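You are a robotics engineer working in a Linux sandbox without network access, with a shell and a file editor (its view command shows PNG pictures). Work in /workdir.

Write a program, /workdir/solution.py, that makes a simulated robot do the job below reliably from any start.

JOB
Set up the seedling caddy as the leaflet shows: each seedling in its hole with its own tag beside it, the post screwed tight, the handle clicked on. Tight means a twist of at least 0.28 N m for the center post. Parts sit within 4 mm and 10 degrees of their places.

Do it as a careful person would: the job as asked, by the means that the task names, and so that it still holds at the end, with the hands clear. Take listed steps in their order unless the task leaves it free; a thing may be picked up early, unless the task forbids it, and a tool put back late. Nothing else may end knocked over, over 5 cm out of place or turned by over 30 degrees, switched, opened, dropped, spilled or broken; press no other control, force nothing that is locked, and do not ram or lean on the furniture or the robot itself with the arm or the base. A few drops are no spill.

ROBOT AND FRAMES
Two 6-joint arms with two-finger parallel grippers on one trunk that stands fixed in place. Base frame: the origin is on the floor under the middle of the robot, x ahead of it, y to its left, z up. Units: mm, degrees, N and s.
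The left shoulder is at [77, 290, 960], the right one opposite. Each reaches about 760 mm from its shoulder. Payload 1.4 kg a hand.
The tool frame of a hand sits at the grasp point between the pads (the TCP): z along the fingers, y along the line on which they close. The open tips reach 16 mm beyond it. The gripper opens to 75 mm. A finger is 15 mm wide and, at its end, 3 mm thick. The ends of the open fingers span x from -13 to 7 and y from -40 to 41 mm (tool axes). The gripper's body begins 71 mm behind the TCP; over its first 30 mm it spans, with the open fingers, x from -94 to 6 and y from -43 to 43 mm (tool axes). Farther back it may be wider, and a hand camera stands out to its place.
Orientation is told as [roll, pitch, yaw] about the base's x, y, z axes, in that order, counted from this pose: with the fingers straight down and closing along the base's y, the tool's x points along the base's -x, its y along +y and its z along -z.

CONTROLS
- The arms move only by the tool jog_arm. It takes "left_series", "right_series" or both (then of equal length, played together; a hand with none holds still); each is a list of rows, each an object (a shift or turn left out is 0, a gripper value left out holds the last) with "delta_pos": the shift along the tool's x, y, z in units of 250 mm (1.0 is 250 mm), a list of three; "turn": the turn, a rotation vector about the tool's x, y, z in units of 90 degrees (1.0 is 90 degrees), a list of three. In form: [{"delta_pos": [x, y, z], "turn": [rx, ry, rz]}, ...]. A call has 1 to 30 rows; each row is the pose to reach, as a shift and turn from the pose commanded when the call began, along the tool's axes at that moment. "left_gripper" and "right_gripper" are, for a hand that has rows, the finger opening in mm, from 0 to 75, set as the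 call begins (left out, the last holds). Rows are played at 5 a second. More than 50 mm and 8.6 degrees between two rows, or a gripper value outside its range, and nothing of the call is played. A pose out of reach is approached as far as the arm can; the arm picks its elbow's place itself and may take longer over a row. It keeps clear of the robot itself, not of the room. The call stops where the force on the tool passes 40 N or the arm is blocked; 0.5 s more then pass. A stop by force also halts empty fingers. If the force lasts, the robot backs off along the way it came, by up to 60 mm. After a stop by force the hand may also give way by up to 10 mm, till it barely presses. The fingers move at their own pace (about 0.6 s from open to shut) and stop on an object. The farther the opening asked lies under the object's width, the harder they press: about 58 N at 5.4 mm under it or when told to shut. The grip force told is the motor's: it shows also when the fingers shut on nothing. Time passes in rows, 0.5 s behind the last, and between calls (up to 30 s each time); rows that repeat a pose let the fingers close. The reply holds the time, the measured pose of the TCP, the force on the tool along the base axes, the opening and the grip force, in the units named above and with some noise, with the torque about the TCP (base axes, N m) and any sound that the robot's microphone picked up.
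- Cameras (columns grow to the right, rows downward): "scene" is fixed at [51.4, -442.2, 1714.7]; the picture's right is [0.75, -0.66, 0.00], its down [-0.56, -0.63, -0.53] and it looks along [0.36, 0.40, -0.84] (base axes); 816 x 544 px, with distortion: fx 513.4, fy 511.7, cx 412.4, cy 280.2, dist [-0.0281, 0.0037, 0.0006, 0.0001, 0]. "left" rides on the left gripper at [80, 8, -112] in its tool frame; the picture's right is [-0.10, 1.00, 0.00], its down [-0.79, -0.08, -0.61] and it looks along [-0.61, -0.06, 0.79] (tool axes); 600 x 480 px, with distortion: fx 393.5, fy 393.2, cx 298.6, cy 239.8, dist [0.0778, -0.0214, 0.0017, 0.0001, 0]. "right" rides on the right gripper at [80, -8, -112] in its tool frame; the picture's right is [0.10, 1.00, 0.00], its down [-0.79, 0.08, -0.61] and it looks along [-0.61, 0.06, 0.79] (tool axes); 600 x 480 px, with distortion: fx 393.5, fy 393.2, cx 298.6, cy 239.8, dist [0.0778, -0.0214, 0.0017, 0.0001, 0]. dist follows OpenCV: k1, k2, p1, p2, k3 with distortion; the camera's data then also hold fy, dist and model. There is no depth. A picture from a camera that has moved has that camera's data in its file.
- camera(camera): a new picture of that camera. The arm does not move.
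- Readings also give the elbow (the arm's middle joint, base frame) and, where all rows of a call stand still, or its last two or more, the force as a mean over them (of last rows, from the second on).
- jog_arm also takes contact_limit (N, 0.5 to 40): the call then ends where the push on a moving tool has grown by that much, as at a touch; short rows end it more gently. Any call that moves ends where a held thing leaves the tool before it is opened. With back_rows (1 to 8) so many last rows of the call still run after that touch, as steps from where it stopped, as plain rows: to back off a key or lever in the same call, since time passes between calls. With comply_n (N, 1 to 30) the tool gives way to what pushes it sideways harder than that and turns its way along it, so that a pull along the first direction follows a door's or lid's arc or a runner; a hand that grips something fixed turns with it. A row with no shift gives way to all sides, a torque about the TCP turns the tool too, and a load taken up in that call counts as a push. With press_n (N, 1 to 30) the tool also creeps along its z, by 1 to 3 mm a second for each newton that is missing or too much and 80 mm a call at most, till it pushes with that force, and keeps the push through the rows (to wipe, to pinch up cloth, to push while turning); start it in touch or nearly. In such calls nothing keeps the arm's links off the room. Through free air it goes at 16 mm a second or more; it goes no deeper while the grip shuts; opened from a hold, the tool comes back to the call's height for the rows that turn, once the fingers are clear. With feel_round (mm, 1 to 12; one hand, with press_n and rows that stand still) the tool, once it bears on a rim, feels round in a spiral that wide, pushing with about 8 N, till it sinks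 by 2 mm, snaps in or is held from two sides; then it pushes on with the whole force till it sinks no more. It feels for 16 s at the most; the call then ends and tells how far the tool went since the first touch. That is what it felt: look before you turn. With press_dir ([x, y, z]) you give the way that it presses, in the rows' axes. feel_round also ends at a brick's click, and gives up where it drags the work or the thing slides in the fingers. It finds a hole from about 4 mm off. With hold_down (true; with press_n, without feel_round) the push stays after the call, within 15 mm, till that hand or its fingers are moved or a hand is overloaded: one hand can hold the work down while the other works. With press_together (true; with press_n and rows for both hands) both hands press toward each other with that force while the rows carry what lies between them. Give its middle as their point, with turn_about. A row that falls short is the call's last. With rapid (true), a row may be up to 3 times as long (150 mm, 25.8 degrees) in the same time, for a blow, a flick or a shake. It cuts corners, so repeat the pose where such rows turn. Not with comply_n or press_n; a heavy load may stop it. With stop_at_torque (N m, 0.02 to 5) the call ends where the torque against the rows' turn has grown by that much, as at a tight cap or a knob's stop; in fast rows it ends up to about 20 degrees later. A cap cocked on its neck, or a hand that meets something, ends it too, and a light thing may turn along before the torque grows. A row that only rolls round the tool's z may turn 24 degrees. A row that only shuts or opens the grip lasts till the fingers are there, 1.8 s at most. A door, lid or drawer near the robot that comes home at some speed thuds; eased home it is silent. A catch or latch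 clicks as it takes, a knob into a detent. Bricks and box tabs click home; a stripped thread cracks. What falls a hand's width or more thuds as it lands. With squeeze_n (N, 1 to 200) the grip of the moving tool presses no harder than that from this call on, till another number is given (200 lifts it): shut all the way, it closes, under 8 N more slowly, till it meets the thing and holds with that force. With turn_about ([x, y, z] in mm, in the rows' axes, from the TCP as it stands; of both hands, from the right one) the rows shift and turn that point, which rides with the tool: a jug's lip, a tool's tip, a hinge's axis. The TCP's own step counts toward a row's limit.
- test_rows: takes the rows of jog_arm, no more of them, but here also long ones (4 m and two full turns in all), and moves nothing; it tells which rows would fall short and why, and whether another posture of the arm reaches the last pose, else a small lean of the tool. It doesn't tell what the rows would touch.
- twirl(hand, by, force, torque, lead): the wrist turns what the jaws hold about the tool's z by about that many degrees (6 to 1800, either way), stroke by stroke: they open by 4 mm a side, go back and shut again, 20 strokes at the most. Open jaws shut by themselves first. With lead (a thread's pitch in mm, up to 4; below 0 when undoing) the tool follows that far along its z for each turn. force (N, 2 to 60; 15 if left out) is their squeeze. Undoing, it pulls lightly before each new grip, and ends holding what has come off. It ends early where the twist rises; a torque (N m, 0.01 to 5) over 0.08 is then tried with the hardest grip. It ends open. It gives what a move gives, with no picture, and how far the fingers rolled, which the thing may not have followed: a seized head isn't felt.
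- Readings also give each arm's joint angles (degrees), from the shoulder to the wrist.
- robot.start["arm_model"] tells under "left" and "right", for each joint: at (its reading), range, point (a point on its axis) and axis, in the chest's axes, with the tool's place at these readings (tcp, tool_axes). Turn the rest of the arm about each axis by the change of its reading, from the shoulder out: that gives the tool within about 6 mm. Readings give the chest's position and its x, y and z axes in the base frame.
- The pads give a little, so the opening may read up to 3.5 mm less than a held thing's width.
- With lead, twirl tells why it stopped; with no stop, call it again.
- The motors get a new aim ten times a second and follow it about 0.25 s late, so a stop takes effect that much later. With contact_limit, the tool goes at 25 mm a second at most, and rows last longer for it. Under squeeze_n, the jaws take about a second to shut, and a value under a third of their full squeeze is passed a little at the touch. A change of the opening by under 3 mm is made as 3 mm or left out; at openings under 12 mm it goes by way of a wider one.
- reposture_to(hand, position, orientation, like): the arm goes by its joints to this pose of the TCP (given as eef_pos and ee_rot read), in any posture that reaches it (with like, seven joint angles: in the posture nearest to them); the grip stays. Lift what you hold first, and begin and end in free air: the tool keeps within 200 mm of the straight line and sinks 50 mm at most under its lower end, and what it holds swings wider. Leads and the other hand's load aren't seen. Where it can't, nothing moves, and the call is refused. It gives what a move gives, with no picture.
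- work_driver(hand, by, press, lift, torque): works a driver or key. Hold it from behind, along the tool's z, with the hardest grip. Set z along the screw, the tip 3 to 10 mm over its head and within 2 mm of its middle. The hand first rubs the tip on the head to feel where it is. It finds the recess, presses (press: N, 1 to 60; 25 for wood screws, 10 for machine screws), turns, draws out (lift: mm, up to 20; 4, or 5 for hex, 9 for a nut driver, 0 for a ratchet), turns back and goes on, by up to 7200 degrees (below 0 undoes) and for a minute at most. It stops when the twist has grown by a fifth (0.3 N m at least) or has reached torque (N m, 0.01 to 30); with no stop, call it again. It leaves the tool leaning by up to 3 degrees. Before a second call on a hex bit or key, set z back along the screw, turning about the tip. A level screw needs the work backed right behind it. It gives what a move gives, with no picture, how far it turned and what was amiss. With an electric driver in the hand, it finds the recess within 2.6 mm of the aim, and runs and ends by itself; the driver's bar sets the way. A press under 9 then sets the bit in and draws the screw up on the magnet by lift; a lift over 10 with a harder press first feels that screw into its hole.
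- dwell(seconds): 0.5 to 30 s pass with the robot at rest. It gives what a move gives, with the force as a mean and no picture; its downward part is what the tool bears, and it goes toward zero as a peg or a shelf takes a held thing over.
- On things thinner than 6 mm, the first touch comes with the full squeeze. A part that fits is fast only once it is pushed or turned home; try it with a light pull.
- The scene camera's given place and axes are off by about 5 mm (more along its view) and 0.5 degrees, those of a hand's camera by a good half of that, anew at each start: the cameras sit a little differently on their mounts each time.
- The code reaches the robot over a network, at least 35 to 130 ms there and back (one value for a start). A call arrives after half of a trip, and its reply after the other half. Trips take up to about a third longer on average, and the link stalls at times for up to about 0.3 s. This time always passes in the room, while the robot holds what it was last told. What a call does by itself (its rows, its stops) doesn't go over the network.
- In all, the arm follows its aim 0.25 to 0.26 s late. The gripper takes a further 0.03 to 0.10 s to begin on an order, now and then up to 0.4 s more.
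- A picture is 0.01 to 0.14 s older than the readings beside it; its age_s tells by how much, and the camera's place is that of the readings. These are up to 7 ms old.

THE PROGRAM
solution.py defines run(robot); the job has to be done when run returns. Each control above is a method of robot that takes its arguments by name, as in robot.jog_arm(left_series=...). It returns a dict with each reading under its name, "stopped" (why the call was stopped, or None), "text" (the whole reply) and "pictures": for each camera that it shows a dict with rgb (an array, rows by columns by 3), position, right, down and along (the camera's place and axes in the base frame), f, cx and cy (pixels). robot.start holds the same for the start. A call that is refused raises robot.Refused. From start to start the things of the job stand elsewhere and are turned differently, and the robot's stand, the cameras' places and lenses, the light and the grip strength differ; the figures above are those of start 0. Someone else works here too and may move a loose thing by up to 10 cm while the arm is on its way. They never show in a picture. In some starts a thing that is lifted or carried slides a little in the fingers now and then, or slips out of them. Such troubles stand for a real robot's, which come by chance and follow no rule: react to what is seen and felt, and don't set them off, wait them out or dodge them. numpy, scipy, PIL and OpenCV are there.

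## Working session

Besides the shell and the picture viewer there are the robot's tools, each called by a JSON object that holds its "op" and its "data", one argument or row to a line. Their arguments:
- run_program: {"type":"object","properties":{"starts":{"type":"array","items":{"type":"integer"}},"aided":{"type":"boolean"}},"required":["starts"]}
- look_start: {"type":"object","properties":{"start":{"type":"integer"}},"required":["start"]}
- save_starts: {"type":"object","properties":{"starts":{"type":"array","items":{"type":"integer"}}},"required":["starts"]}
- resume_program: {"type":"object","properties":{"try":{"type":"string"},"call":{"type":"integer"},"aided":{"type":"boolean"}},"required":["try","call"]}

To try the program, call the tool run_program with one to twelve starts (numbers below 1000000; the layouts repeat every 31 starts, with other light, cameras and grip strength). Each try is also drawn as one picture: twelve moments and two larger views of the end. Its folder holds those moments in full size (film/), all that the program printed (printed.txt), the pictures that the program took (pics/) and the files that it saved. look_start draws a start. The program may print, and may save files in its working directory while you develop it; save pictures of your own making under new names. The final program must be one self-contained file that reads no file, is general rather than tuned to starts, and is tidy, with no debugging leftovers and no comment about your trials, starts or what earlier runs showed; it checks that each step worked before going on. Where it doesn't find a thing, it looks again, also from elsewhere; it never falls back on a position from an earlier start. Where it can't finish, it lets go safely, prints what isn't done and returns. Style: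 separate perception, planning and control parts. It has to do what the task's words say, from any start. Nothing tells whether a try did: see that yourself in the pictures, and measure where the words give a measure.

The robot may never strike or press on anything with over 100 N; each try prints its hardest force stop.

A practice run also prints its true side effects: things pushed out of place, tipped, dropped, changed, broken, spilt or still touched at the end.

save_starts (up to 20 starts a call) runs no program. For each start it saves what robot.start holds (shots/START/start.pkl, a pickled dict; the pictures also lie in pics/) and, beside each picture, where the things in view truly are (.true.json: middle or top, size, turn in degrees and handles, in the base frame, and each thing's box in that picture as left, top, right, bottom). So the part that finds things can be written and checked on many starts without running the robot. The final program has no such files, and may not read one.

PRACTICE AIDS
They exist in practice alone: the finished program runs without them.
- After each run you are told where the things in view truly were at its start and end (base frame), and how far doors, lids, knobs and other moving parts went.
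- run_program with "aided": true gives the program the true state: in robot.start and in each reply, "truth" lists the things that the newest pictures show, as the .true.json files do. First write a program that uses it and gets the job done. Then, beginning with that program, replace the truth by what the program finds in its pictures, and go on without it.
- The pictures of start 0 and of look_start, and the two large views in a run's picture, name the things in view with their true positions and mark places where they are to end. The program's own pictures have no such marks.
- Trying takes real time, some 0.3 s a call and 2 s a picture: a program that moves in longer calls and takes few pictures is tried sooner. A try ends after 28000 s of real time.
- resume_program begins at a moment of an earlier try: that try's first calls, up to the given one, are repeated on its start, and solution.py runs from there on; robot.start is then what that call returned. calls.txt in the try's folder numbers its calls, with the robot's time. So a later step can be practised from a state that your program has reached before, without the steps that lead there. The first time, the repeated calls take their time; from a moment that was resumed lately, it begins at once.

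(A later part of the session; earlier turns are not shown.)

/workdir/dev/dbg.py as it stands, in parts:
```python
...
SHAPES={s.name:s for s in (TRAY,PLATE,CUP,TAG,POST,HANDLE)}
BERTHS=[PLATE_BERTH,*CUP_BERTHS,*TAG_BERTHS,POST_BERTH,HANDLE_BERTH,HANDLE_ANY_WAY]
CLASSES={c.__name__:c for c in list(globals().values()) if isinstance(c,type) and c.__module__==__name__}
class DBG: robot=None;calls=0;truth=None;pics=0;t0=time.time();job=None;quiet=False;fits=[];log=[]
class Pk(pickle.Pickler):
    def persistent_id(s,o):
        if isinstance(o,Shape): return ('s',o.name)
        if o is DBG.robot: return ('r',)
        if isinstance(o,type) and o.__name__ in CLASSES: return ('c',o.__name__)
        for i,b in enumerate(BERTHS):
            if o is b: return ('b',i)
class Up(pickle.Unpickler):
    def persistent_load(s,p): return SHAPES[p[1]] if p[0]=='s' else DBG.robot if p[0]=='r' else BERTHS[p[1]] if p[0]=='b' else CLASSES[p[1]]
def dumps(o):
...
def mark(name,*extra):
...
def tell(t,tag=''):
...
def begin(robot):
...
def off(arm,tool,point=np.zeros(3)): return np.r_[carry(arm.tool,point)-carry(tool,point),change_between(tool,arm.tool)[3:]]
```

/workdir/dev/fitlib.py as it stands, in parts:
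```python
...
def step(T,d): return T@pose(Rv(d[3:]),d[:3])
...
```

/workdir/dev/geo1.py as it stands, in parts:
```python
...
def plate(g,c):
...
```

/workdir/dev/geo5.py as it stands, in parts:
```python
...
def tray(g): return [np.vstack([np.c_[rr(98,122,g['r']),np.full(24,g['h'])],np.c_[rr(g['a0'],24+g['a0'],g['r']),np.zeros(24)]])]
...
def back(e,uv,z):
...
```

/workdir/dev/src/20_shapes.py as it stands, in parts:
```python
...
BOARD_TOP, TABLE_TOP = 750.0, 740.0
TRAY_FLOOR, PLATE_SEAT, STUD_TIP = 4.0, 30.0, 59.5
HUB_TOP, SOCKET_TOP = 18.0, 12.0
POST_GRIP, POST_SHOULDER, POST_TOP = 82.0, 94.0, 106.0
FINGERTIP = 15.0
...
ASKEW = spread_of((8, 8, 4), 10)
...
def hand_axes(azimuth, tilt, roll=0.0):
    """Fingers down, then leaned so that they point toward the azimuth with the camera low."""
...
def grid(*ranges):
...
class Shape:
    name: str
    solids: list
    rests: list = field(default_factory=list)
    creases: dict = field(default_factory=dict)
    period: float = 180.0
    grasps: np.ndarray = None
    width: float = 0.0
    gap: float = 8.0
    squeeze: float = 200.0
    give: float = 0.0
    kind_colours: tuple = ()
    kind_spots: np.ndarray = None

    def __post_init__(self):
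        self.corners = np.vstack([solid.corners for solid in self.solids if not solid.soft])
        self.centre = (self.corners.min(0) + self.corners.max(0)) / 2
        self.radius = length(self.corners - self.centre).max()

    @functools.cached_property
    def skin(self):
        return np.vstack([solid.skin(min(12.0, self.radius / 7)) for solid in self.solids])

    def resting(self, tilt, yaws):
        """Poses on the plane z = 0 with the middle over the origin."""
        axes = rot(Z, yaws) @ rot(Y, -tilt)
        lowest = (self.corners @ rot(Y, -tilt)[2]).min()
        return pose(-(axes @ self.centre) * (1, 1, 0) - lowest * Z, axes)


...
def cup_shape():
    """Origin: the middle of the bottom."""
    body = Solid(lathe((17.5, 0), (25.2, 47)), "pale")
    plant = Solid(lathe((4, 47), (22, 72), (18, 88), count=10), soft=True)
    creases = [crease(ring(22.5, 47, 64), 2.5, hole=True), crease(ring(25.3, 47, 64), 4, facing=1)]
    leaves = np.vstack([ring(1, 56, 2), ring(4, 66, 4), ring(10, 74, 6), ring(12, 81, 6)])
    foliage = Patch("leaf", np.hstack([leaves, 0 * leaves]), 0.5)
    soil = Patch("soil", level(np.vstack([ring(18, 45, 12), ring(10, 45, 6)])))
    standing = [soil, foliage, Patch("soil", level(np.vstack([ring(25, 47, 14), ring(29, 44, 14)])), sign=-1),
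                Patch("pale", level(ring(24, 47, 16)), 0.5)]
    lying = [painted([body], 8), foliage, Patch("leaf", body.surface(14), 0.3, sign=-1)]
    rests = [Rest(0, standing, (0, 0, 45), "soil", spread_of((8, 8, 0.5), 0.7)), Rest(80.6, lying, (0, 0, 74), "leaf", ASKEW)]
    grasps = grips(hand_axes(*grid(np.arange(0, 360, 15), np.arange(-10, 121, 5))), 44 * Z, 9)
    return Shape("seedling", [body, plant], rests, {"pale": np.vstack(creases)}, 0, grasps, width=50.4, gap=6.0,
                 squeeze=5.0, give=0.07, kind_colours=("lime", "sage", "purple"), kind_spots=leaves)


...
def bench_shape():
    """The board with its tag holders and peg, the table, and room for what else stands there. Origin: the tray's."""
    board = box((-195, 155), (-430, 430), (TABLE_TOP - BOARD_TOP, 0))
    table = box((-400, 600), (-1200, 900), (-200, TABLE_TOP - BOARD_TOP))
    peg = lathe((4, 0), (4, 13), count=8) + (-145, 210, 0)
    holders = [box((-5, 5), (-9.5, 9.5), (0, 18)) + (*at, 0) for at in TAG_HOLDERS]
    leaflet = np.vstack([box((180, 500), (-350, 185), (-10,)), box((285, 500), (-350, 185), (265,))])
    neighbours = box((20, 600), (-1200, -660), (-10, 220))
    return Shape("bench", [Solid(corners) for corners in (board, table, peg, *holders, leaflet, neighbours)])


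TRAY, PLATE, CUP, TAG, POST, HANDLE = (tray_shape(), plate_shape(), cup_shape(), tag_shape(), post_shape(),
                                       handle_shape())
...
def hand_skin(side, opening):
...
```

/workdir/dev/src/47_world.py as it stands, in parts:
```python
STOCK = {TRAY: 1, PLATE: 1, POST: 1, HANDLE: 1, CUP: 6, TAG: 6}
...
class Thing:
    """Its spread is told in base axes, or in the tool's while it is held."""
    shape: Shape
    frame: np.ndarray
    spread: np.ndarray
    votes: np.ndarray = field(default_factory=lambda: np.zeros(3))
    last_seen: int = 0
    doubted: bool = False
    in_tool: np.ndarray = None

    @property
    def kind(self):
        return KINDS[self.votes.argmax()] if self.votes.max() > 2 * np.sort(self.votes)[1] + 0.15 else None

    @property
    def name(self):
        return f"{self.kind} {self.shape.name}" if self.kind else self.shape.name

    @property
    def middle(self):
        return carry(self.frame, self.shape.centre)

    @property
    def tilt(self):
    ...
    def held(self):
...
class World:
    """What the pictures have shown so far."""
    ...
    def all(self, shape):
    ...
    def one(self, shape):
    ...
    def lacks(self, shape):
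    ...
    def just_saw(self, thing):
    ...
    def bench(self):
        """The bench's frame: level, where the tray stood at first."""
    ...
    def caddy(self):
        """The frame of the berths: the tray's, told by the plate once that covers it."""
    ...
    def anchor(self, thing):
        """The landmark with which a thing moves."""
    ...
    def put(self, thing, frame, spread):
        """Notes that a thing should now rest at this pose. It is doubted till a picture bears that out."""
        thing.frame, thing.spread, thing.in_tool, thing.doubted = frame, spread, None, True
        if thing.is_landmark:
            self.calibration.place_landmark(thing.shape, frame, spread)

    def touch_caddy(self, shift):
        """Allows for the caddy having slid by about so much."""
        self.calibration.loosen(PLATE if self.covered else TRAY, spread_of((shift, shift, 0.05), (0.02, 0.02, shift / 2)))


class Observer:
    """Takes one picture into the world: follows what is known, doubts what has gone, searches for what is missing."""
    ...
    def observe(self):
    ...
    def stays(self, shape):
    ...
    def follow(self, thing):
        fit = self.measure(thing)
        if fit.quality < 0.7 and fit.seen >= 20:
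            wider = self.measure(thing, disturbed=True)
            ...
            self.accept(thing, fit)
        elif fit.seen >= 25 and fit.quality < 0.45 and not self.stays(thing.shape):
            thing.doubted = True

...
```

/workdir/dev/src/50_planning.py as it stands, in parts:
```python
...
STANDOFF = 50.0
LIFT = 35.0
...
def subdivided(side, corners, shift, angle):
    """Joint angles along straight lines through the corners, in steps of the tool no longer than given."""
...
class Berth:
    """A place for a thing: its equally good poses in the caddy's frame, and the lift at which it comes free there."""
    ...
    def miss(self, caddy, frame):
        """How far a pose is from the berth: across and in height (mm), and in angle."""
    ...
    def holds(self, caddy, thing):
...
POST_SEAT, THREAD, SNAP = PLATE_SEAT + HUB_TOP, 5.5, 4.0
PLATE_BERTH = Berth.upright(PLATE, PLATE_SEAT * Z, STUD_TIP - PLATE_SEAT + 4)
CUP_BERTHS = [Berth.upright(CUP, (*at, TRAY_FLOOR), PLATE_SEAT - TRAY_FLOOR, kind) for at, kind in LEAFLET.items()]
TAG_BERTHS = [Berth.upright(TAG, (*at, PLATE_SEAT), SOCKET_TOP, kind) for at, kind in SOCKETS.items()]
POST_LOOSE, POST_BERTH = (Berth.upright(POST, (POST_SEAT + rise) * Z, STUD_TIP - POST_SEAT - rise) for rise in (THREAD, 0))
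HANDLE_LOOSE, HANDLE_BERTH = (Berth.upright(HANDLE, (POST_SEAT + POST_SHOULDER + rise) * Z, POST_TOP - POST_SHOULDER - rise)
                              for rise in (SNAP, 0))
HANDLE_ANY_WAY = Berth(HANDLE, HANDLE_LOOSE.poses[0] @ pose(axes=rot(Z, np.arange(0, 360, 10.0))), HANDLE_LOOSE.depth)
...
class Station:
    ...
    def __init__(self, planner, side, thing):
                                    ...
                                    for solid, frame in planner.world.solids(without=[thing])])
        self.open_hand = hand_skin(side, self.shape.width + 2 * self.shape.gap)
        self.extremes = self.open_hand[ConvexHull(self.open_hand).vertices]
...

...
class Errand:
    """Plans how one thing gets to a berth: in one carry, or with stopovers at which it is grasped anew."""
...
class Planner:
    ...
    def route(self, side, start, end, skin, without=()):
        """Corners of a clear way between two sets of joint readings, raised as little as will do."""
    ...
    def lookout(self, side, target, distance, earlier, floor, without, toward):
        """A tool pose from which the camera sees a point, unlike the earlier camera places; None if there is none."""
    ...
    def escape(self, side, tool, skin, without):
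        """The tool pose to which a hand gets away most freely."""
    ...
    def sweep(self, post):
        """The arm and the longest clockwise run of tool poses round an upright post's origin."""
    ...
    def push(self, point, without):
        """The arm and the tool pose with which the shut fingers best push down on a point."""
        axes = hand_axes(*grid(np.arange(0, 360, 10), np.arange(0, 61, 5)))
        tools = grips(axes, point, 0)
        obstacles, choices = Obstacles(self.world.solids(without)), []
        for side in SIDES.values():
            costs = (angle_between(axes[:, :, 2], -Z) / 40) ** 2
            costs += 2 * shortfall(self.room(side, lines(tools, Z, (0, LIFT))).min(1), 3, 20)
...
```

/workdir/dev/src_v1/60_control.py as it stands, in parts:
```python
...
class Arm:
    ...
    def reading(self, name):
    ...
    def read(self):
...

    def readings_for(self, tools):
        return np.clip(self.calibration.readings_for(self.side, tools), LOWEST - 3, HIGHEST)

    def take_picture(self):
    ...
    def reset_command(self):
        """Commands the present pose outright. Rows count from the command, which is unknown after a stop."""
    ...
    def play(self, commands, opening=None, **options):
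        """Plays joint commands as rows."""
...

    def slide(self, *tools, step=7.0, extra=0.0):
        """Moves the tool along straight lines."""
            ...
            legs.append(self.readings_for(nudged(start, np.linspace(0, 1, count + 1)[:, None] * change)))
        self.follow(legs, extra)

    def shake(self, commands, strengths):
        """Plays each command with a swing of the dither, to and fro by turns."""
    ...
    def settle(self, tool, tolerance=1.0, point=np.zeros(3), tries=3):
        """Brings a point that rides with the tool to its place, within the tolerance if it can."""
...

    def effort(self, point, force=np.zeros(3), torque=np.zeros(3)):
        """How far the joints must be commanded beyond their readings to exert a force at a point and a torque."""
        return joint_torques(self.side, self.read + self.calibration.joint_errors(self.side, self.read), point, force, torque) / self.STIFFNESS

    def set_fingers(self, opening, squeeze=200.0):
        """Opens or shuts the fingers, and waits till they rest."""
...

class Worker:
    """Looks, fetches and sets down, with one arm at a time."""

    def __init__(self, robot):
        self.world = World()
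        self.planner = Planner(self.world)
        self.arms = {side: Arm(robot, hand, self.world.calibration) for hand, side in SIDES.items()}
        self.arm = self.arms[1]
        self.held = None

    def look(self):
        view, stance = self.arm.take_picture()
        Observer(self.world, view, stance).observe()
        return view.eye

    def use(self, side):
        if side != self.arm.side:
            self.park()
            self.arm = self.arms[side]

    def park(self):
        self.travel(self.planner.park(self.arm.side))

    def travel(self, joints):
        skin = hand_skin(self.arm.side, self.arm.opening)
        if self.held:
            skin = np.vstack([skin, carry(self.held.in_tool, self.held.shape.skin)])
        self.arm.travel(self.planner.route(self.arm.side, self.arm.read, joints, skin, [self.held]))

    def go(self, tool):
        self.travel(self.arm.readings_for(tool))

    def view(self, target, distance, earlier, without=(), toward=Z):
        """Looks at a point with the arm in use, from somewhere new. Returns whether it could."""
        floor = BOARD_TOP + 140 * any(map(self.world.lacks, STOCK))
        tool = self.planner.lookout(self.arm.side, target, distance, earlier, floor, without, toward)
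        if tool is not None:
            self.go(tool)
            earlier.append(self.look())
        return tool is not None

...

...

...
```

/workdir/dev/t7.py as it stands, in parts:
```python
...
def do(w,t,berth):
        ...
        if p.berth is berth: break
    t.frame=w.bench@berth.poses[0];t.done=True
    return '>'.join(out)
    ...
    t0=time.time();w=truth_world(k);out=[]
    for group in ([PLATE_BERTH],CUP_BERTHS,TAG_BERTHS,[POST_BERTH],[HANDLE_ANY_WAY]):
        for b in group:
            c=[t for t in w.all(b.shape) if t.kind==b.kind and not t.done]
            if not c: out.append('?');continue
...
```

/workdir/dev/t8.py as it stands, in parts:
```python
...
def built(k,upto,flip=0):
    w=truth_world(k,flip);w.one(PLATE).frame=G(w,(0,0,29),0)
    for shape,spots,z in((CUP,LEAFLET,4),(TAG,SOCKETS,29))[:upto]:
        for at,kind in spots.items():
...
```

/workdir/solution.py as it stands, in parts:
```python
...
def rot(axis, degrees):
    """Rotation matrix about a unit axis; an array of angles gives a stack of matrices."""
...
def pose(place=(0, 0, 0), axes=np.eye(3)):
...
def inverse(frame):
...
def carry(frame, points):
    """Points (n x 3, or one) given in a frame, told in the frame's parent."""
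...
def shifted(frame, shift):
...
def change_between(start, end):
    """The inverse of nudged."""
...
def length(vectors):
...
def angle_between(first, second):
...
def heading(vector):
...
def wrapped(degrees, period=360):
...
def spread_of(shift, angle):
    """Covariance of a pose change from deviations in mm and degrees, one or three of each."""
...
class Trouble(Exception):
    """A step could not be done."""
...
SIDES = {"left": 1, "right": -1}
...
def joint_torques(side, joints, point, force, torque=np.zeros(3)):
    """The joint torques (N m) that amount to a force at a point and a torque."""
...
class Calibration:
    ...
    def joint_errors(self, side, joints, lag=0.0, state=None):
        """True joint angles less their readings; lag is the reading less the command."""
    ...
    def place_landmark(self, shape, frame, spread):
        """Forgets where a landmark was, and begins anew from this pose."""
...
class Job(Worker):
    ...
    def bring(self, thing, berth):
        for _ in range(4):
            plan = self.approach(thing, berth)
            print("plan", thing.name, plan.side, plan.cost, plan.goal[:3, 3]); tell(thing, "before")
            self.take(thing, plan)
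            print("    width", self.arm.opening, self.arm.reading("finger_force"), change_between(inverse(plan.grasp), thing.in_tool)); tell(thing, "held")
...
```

```bash
cd /workdir/dev; python3 - <<'P'
p='src/47_world.py';s=open(p).read()
s=s.replace("    doubted: bool = False\n","    doubted: bool = False\n    settled: bool = False\n")
s=s.replace("fit.quality < 0.45 and not self.stays(thing.shape):","fit.quality < 0.45 and not thing.settled and thing.shape is not TRAY:")
s=s.replace('''        thing.frame, thing.spread, thing.in_tool, thing.doubted = frame, spread, None, True
''','''        thing.frame, thing.spread, thing.in_tool, thing.doubted, thing.settled = frame, spread, None, True, False
''')
s=s.replace('''    def touch_caddy(''','''    def cover(self):
        """Notes that the plate lies level on the tray."""
        plate, self.covered = self.one(PLATE), True
        plate.frame = pose((*plate.frame[:2, 3], self.one(TRAY).frame[2, 3] + PLATE_SEAT), rot(Z, heading(plate.frame[:3, 0])))
        self.calibration.place_landmark(PLATE, plate.frame, spread_of((1, 1, 0.2), (0.05, 0.05, 0.3)))

    def touch_caddy(''')
open(p,'w').write(s)
p='src/60_control.py';s=open(p).read()
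s=s[:s.index('class Worker:')]
s=s.replace('''    def effort(self, point, force=np.zeros(3), torque=np.zeros(3)):
        """How far the joints must be commanded beyond their readings to exert a force at a point and a torque."""
        return joint_torques(self.side, self.read + self.calibration.joint_errors(self.side, self.read), point, force, torque) / self.STIFFNESS
''','''    def effort(self, joints, point, push):
        """How far the joints must be commanded beyond their readings to push down on a point."""
        true = joints + self.calibration.joint_errors(self.side, joints)
        return joint_torques(self.side, true, point, -push * Z) / self.STIFFNESS

    def lean(self, command):
        """Eases the command over to another while the hand is held in place by what it touches."""
        steps = subdivided(self.side, np.array([self.command, command]), 12, 3)
        self.play(np.vstack([steps[1:], command]))

    def relax(self):
        self.lean(self.read)
''')
s=s.replace('''    def slide(self, *tools, step=7.0, extra=0.0):''','''    def slide(self, *tools, step=7.0):''').replace("        self.follow(legs, extra)\n","        self.follow(legs)\n")
s+='''class Worker:
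    """Looks, fetches and sets down, with one arm at a time."""

    def __init__(self, robot):
        self.world = World()
        self.planner = Planner(self.world)
        self.arms = {side: Arm(robot, hand, self.world.calibration) for hand, side in SIDES.items()}
        self.arm = self.arms[1]
        self.held = self.plan = self.source = None

    @property
    def skin(self):
        hand = hand_skin(self.arm.side, self.arm.opening)
        return np.vstack([hand, carry(self.held.in_tool, self.held.shape.skin)]) if self.held else hand

    def look(self):
        view, stance = self.arm.take_picture()
        Observer(self.world, view, stance).observe()
        return view.eye

    def use(self, side):
        if side != self.arm.side:
            self.park()
            self.arm = self.arms[side]

    def park(self):
        self.travel(self.planner.park(self.arm.side))

    def travel(self, joints):
        self.arm.travel(self.planner.route(self.arm.side, self.arm.read, joints, self.skin, [self.held]))

    def go(self, tool, opening=None):
        """Travels to a tool pose. The fingers narrow before the way, or widen after it."""
        if opening is not None and opening < self.arm.opening - 3:
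            self.arm.set_fingers(opening)
        self.travel(self.arm.readings_for(tool))
        if opening is not None and opening > self.arm.opening + 3:
            self.arm.set_fingers(opening)

    def view(self, target, distance, earlier, without=(), toward=Z):
        """Looks at a point from somewhere new, with the arm in use if that can."""
        floor = BOARD_TOP + 140 * any(map(self.world.lacks, STOCK))
        for side in (self.arm.side, -self.arm.side):
            tool = self.planner.lookout(side, target, distance, earlier, floor, without, toward)
            if tool is not None:
                self.use(side)
                self.go(tool, 75)
                earlier.append(self.look())
                return

    def approach(self, thing, berth):
        """Brings the open hand before a thing and looks at it there, till the plan suits what is seen."""
        for _ in range(4):
            plan, planned = Errand(self.planner, thing, berth).plan(), inverse(self.world.bench) @ thing.frame
            if plan is None:
                raise Trouble(f"there is no way to bring the {thing.name} to its place")
            self.use(plan.side)
            self.go(shifted(thing.frame @ plan.grasp, STANDOFF * plan.way_in), thing.shape.opening)
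            self.look()
            if not self.world.just_saw(thing) or thing.kind != berth.kind:
                thing.doubted = True
                raise Trouble(f"the {berth.name} is not where it was")
            change = change_between(self.world.bench @ planned, thing.frame)
            if length(change[:3]) < 6 and length(change[3:]) < 6:
                return plan
        raise Trouble(f"the {thing.name} is not seen in one place")

    def grips(self, shape):
        return 0.75 * shape.width < self.arm.opening < shape.width + 3

    def take(self, thing, berth):
        arm_plan = self.approach(thing, berth)
        arm, plan, shape, tool = self.arm, arm_plan, thing.shape, thing.frame @ arm_plan.grasp
        arm.slide(tool)
        arm.settle(tool, 1.8)
        off_aim = carry(inverse(arm.tool), tool[:3, 3]) * (1, 0, 1)
        arm.set_fingers(0, shape.squeeze)
        if not self.grips(shape):
            arm.set_fingers(shape.opening)
            thing.doubted = True
            raise Trouble(f"the fingers missed the {thing.name}")
        self.held, self.plan = thing, plan
        self.source = Berth(shape, (inverse(self.world.caddy) @ thing.frame)[None], HOLDER_TOP * (shape is TAG))
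        thing.in_tool, thing.spread = shifted(inverse(plan.grasp), off_aim), spread_of((1.5, 0.5, 1.5), (1.5, 4, 1.5))
        arm.slide(shifted(tool, LIFT * Z))
        self.look()

    def hover(self, height):
        """The tool pose that holds the thing so high over its goal."""
        return shifted(self.world.caddy @ self.plan.goal, height * Z) @ inverse(self.held.in_tool)

    def offset(self):
        """Where the held thing is, counted from its goal."""
        return (self.arm.tool @ self.held.in_tool - self.world.caddy @ self.plan.goal)[:3, 3]

    def has_slid(self):
        change = change_between(self.plan.grasp, inverse(self.held.in_tool))
        return length(change[:3]) > 6 or length(change[3:]) > 6

    def carry_over(self, berth):
        """Brings the held thing over its goal, and plans anew if it has slid in the fingers."""
        for _ in range(4):
            if not self.grips(self.held.shape):
                raise Trouble(f"the {self.held.name} has slipped out")
            if self.plan is None or self.has_slid():
                self.plan = Errand(self.planner, self.held, berth, self.arm.side).plan()
                if self.plan is None:
                    raise Trouble(f"there is no way to set the {self.held.name} down")
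            self.go(self.hover(self.plan.berth.depth + 20))
            self.look()
            if not self.has_slid():
                return
        raise Trouble(f"the {self.held.name} keeps sliding")

    def enter(self):
        """Pecks round the mouth of a berth till the held thing goes in."""
        arm, depth, aim = self.arm, self.plan.berth.depth, np.zeros(3)
        arm.slide(self.hover(depth + 5))
        arm.settle(self.hover(depth + 5), self.held.shape.leeway, self.held.in_tool[:3, 3], 2)
        for count in range(24):
            spot = 0.6 * np.sqrt(count) * rot(Z, 137.5 * count) @ X
            arm.slide(*(shifted(self.hover(depth + rise), spot + aim) for rise in ((5, -9) if count else (-9,))), step=4.5)
            print("     peck", spot[:2], aim[:2], self.offset() - depth * Z, arm.reading("contact_force"))
            if self.offset()[2] < depth - min(4.5, 0.55 * depth):
                return
            aim = np.clip(aim + 0.5 * (spot - self.offset()) * (1, 1, 0), -4, 4)
            if count % 6 == 5:
                self.world.touch_caddy(1)
                arm.slide(self.hover(depth + 12))
                self.look()
        raise Trouble(f"the {self.held.name} does not go in")

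    def set_down(self, berth):
        self.carry_over(berth)
        arm, thing, plan = self.arm, self.held, self.plan
        if plan.berth.depth:
            self.enter()
        arm.slide(self.hover(-3))
        joints = arm.readings_for(self.hover(-3))
        arm.shake(joints + arm.effort(joints, carry(self.hover(0), thing.in_tool[:3, 3]), 1.5), np.linspace(1, 0.5, 4))
        print("     down", self.offset(), arm.reading("contact_force"))
        arm.relax()
        arm.set_fingers(thing.shape.opening)
        self.world.put(thing, self.world.caddy @ plan.goal, spread_of((2, 2, 1.5), (2, 2, 3)))
        self.world.touch_caddy(0.6)
        self.held = None
        arm.slide(shifted(arm.tool, STANDOFF * plan.way_out))
        self.look()

    def recover(self):
        """After a trouble: notes a lost thing, and gets the hand clear."""
        arm, thing = self.arm, self.held
        if not arm.command_known:
            arm.reset_command()
        arm.relax()
        if thing and not self.grips(thing.shape):
            below = (*carry(arm.tool @ thing.in_tool, thing.shape.centre)[:2], BOARD_TOP)
            self.world.put(thing, shifted(thing.shape.resting(thing.shape.rests[0].tilt, 0.0), below), ASKEW)
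            self.held = None
        if self.world.one(TRAY):
            self.world.touch_caddy(2)
        arm.slide(self.planner.escape(arm.side, arm.tool, self.skin, [self.held]))


class Fitter(Worker):
    """Also screws the post and presses the handle on."""
    TWIST, TWIST_SQUEEZE, HOLD_DOWN, MOST_TURNS = 0.45, 36.0, 9.0, 8
    PUSHES = (12, 20, 27, 34)

    def screw(self, post):
        """Turns the post stroke by stroke till it is tight."""
        side, grasps = self.planner.sweep(post)
        span = self.planner.SWEEP_STEP * (len(grasps) - 1)
        self.use(side)
        self.go(shifted(grasps[0], post.frame[:3, 3]) @ pose(-STANDOFF * Z), POST.opening)
        for _ in range(int(self.MOST_TURNS * 360 / span)):
            self.look()
            if not self.world.just_saw(post):
                raise Trouble("the post is not seen on the stud")
            tell(post, "stroke")
            axis = pose(carry(post.frame, POST_GRIP * Z) - POST_GRIP * Z)
            tight = self.stroke(axis, grasps[0], span)
            self.world.touch_caddy(1.5)
            if tight:
                self.arm.slide(self.arm.tool @ pose(-STANDOFF * Z))
                self.look()
                return
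        raise Trouble("the post does not get tight")

    def stroke(self, axis, grasp, span):
        """Grips, turns and lets go. Returns whether the post is tight; if not, the hand has swung back."""
        arm, tight = self.arm, False

        def angle():
            return wrapped(heading(grasp[:3, 1]) - heading(arm.tool[:3, 1]) - 90) + 90

        def arc(end, step):
            angles = np.linspace(angle(), end, int(abs(end - angle()) / step) + 2)
            return arm.readings_for(axis @ pose(axes=rot(Z, -angles)) @ grasp)

        def twist(end, step):
            """Turns while pushing down, which keeps the caddy from turning along. Returns whether it met the twist."""
            joints = arc(end, step)
            push = arm.effort(joints, carry(axis, POST_GRIP * Z), self.HOLD_DOWN)
            arm.lean(joints[0] + push[0])
            arm.follow([joints], push, stop_at_torque=self.TWIST)
            print("     twist", angle(), arm.reading("torque"), arm.reading("contact_force"), arm.opening)
            return bool(arm.reply["stopped"])

        if length((arm.tool - axis @ grasp)[:3, 3]) > 6:
            arm.slide(axis @ grasp)
        arm.settle(axis @ grasp, 2.0)
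        arm.set_fingers(0, self.TWIST_SQUEEZE)
        gripped = self.grips(POST)
        while gripped and not tight and angle() < span - 15 and twist(span, self.planner.SWEEP_STEP):
            tight = angle() < span - 8 and twist(angle() + 14, 1.5)
        arm.relax()
        arm.set_fingers(POST.opening)
        if not gripped:
            raise Trouble("the fingers missed the post")
        if not tight:
            arm.follow([arc(0, 7)])
        return tight

    def press(self, handle):
        """Pushes on the handle with the shut fingertips, harder and harder till it clicks."""
        side, tool = self.planner.push(carry(handle.frame, HANDLE_TOP * Z), [handle])
        on_handle = inverse(pose(carry(handle.frame, HANDLE_TOP * Z))) @ tool
        self.use(side)
        arm = self.arm
        self.go(shifted(tool, LIFT * Z), 40)
        self.look()
        if not self.world.just_saw(handle):
            raise Trouble("the handle is not seen on the post")
        top = carry(handle.frame, HANDLE_TOP * Z)
        tool = shifted(on_handle, top)
        arm.set_fingers(0, 20)
        arm.slide(shifted(tool, 4 * Z))
        arm.settle(shifted(tool, 4 * Z), 1.5, FINGERTIP * Z)
        joints = arm.readings_for(shifted(tool, -2 * Z))
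        for push in self.PUSHES:
            arm.lean(joints + arm.effort(joints, top, push))
            print("     push", push, off(arm, tool, FINGERTIP * Z), arm.reading("contact_force"))
            if arm.heard("click"):
                break
        clicked = arm.heard("click")
        arm.relax()
        self.world.put(handle, shifted(handle.frame, -SNAP * clicked * Z), spread_of(2.5, 3))
        self.world.touch_caddy(1.5)
        arm.slide(shifted(tool, LIFT * Z))
        arm.set_fingers(40)
        self.look()
        return clicked
'''
s=s.replace('''    def readings_for(self, tools):''','''    def heard(self, sound):
        return sound in self.reply["text"]

    def readings_for(self, tools):''')
s=s.replace('''        arm_plan = self.approach(thing, berth)
        arm, plan, shape, tool = self.arm, arm_plan, thing.shape, thing.frame @ arm_plan.grasp
''','''        plan = self.approach(thing, berth)
        arm, shape, tool = self.arm, thing.shape, thing.frame @ plan.grasp
''')
open(p,'w').write(s)
p='src/20_shapes.py';s=open(p).read()
s=s.replace("    give: float = 0.0\n","    give: float = 0.0\n    leeway: float = 1.2\n")
s=s.replace("give=0.07,","give=0.07, leeway=3.0,")
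s=s.replace('''    @functools.cached_property
    def skin(self):''','''    @property
    def opening(self):
        return self.width + 2 * self.gap

    @functools.cached_property
    def skin(self):''')
s=s.replace("HUB_TOP, SOCKET_TOP = 18.0, 12.0","HUB_TOP, SOCKET_TOP, HOLDER_TOP, HANDLE_TOP = 18.0, 12.0, 18.0, 37.0")
s=s.replace("(-9.5, 9.5), (0, 18))","(-9.5, 9.5), (0, HOLDER_TOP))")
open(p,'w').write(s)
p='src/50_planning.py';s=open(p).read()
s=s.replace("self.shape.width + 2 * self.shape.gap","self.shape.opening")
s=s.replace('''        axes = hand_axes(*grid(np.arange(0, 360, 10), np.arange(0, 61, 5)))
        tools = grips(axes, point, 0)
''','''        azimuths, tilts = grid(np.arange(0, 360, 10), np.arange(0, 61, 5))
        axes = hand_axes(azimuths, tilts)
        tools = grips(axes, point - np.minimum(tilts / 5, 6)[:, None] * axes[:, :, 0], 0)
''').replace("costs = (angle_between(axes[:, :, 2], -Z) / 40) ** 2","costs = (tilts / 40) ** 2")
open(p,'w').write(s)
P
cat > src/70_job.py <<'E'


# ---------------------------------------------------------------------------------------------------
# The job
# ---------------------------------------------------------------------------------------------------

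class Job(Fitter):
    TRIES = 8
    SPOTS = {1: ((30, 320), (-140, 270)), -1: ((50, -260), (70, -420), (-130, -230), (-130, -320))}
    MORE_SPOTS = ((60, -540), (-120, -480), (-60, 450), (120, 230), (-150, 0), (0, 0))
    SLANTS = (Z - 0.7 * X, Z, Z + 0.6 * Y, Z - 0.6 * Y)

    def __init__(self, robot):
        super().__init__(robot)
        self.mishaps = (Trouble, robot.Refused)

    def survey(self):
        """Finds the tray, calibrates each arm on it, and looks over each arm's side of the bench."""
        for side in (-1, 1):
            self.arm = self.arms[side]
            self.park()
        for x, y in ((480, 80), (480, -80), (480, 240), (400, 80), (600, 80)):
            if not self.world.one(TRAY):
                self.view(np.array([x, y, BOARD_TOP]), 430, [])
        if not self.world.one(TRAY):
            raise Trouble("the tray is not in sight")
        for side in (1, -1):
            self.use(side)
            earlier = []
            for distance in (380, 300, 340, 290):
                self.view(carry(self.world.bench, 30 * Z), distance, earlier, self.world.all(TRAY))
            for spot in self.SPOTS[side]:
                self.view(carry(self.world.bench, (*spot, 20)), 320, [], self.world.things, self.SLANTS[0])

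    def unclear(self):
        return [thing for thing in self.world.things if thing.doubted or thing.shape.kind_colours and not thing.kind]

    def take_stock(self):
        """Looks again till each thing is known: first where an unclear one was, then all over the bench."""
        world, looked = self.world, {}
        spots = [*self.SPOTS[-1], *self.MORE_SPOTS, *self.SPOTS[1]]
        tour = ((spot, slant) for slant in np.roll(self.SLANTS, -1, 0) for spot in spots)
        while self.unclear() or any(map(world.lacks, STOCK)):
            thing = next((thing for thing in self.unclear() if len(looked.setdefault(thing, [])) < 3), None)
            if thing:
                count = len(looked[thing])
                self.view(thing.middle, (230, 320, 320)[count], looked[thing], [thing], self.SLANTS[count])
                looked[thing] += [thing.middle + Z] * (len(looked[thing]) == count)
                continue
            spot, slant = next(tour, (None, None))
            if spot is None:
                raise Trouble("a " + " and a ".join(shape.name for shape in STOCK if world.lacks(shape)) + " is not in sight")
            lefts = any(map(world.lacks, (PLATE, POST, HANDLE)))
            rights = any(map(world.lacks, (CUP, TAG)))
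            if slant is not self.SLANTS[1] or (lefts if spot[1] > 0 else rights):
                self.view(carry(world.bench, (*spot, 20)), 340, [], world.things, slant)

    def choose(self, berth):
        """The thing for a berth: one that is on the caddy already, or else of twins the left one for the left berth."""
        world = self.world
        twins = [other for other in CUP_BERTHS + TAG_BERTHS if other.name == berth.name and other is not berth]
        things = [thing for thing in world.all(berth.shape) if thing.kind == berth.kind
                  and not any(twin.holds(world.caddy, thing) for twin in twins)]
        if not things:
            for thing in world.all(berth.shape):
                thing.votes *= thing.settled
            raise Trouble(f"no {berth.name} is left")
        leftward = np.sign(sum(berth.poses[0, 1, 3] - twin.poses[0, 1, 3] for twin in twins))
        return max(things, key=lambda thing: (berth.miss(world.caddy, thing.frame)[0] < 20, world.anchor(thing) is PLATE,
                                              leftward * thing.middle[1]))

    def fill(self, berth):
        """Carries the right thing, by stopovers if need be, till it is seen in the berth."""
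        for _ in range(5):
            if not self.held:
                self.take_stock()
                thing = self.choose(berth)
                if berth.holds(self.world.caddy, thing):
                    thing.settled = True
                    return thing
                self.take(thing, berth)
            self.set_down(berth)
        raise Trouble(f"the {berth.name} does not sit in its place")

    def lay_plate(self):
        self.fill(PLATE_BERTH)
        self.world.cover()

    def fit_post(self):
        post = self.world.one(POST)
        if self.held or not POST_BERTH.holds(self.world.caddy, post):
            post = self.fill(POST_LOOSE)
        self.screw(post)
        if not POST_BERTH.holds(self.world.caddy, post):
            raise Trouble("the post is not down on the plate")

    def fit_handle(self):
        handle = self.fill(HANDLE_LOOSE)
        if not self.press(handle):
            raise Trouble("the handle has not clicked")

    def persist(self, step):
        """Tries a step again after each trouble. Returns whether it got done."""
        for attempt in range(self.TRIES):
            try:
                if attempt:
                    self.recover()
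                step()
                return True
            except self.mishaps as trouble:
                print(f"Trouble: {trouble}")
        return False
E
python3 - <<'P'
s=open('dbg.py').read()
s=s.replace("BERTHS=[PLATE_BERTH,*CUP_BERTHS,*TAG_BERTHS,POST_BERTH,HANDLE_BERTH,HANDLE_ANY_WAY]","BERTHS=[PLATE_BERTH,*CUP_BERTHS,*TAG_BERTHS,POST_BERTH,HANDLE_BERTH,HANDLE_ANY_WAY,POST_LOOSE,HANDLE_LOOSE]")
s=s.replace("        if o is DBG.robot: return ('r',)\n","        if o is DBG.robot: return ('r',)\n        if DBG.robot is not None and o is DBG.robot.Refused: return ('f',)\n")
s=s.replace("def persistent_load(s,p): return ","def persistent_load(s,p): return (DBG.robot.Refused if DBG.robot else Trouble) if p[0]=='f' else ")
s+='''
def wrap(cls,name,after=None,before=None):
    f=getattr(cls,name)
    def g(s,*a,**k):
        if before: before(s,*a)
        r=f(s,*a,**k)
        if after: after(s,r,*a)
        return r
    setattr(cls,name,g)
def _plan(s,p,thing,berth):
    a=(thing.frame@p.grasp)[:3,2];b=(s.world.caddy@p.goal@p.grasp)[:3,2]
    print('PLAN t=%.0f'%DBG.clock,thing.name,'LR'[p.side<0],'cost %.1f tilt %.0f>%.0f az %.0f>%.0f'%(p.cost,angle_between(a,-Z),angle_between(b,-Z),heading(a),heading(b)),p.goal[:3,3],'' if p.berth is berth else 'STOPOVER');tell(thing,'before')
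wrap(Worker,'approach',_plan)
wrap(Worker,'take',lambda s,r,t,b:(print('    width',s.arm.opening,s.arm.reading('finger_force'),change_between(inverse(s.plan.grasp),t.in_tool)),tell(t,'held')))
wrap(Worker,'set_down',lambda s,r,b:tell(DBG.carried,'after'),lambda s,b:setattr(DBG,'carried',s.held))
'''
open('dbg.py','w').write(s)
P
cat > e1.py <<'E'
def run(robot):
    j=begin(robot);w=j.world
    assert j.persist(j.survey) and j.persist(j.take_stock)
    for t in w.things[1:]: tell(t)
    mark('survey')
    assert j.persist(j.lay_plate);mark('plate')
    assert j.persist(lambda:j.fill(POST_LOOSE));mark('postloose')
    assert j.persist(j.fit_post);mark('post');tell(w.one(POST));tell(w.one(PLATE))
    t=w.one(HANDLE);j.take(t,HANDLE_LOOSE);mark('handleheld');j.set_down(HANDLE_LOOSE);mark('handle')
    print(DBG.clock,time.time()-DBG.t0)
E
./build.sh dbg.py e1.py; python3 -c "import py_compile;py_compile.compile('/workdir/solution.py')"; python3 -m pyflakes ../solution.py 2>/dev/null | head
sed -i 's/t.done=True/t.settled=True/; s/not t.done/not t.settled/; s/\[POST_BERTH\],\[HANDLE_ANY_WAY\]/[POST_LOOSE],[HANDLE_LOOSE]/' t7.py; sed -i 's/\.done/.settled/g; s/(0,0,29)/(0,0,30)/; s/SOCKETS,29/SOCKETS,30/' t8.py; python3 t7.py 4 2 12
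```

```text
4 (414, 80) L0.0(0,0) | R1.3(34,34) R0.5(19,19) R0.1(9,9) R0.7(24,24) R0.1(9,9) R0.0(0,0) | L0.1(4,4) R3.1(0,0)>L0.1(9,9) R3.3(0,0)>L0.3(19,19) L0.0(4,4) R0.1(9,9) R0.0(0,0) | L1.6(36,50) | L3.5(18,85) | 3s
2 (564, 80) L0.3(19,19) | R5.0(34,34)>L0.7(24,24) R2.2(50,50) R1.6(39,39) R1.9(45,45) R1.2(29,29) R0.5(19,19) | L1.0(34,34) R5.2(14,14)>L2.0(39,39) NONE L1.0(34,34) R0.9(29,29) R0.2(14,14) | L1.6(41,45) | L6.7(10,10)>L3.5(18,85) | 6s
12 (564, 30) L0.5(24,24) | R3.3(50,50) R1.6(39,39) R1.3(34,34) R1.3(34,34) R0.7(24,24) R0.3(14,14) | L1.5(39,39) NONE NONE ? R0.4(19,19) R0.1(9,9) | L2.4(10,75) | L3.5(18,85) | 2s
```

```bash
cd /workdir && ls dev dev/src && wc -l dev/src/*
```

```text
dev:
ba.pkl
ba.py
ba2.pkl
ba2.py
ba3.py
ba4.py
base.py
body.py
body2.py
build.sh
cal.pkl
cams.pkl
crop.py
dbg.py
e1.py
e2.py
e3.py
ex1.py
ex2.py
ex3.py
ex4.py
ex5.py
ex6.py
fitlib.py
geo1.py
geo2.py
geo3.py
geo4.py
geo5.py
geo6.py
geo7.py
geo8.py
kin0.py
layouts.pkl
leaf.py
mont.py
ob.py
ov.py
plateT.pkl
res.sh
sol.py
src
src_v1
stroke.py
t.py
t1.py
t10.py
t11.py
t12.py
t13.py
t14.py
t2.py
t3.py
t4.py
t5.py
t6.py
t7.py
t8.py
t9.py
tagT.pkl
trayT.pkl
vis.py

dev/src:
10_basics.py
20_shapes.py
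30_kinematics.py
40_perception.py
45_calibration.py
47_world.py
50_planning.py
60_control.py
70_job.py
   98 dev/src/10_basics.py
  283 dev/src/20_shapes.py
   65 dev/src/30_kinematics.py
  340 dev/src/40_perception.py
  108 dev/src/45_calibration.py
  258 dev/src/47_world.py
  343 dev/src/50_planning.py
  391 dev/src/60_control.py
  112 dev/src/70_job.py
 1998 total
```

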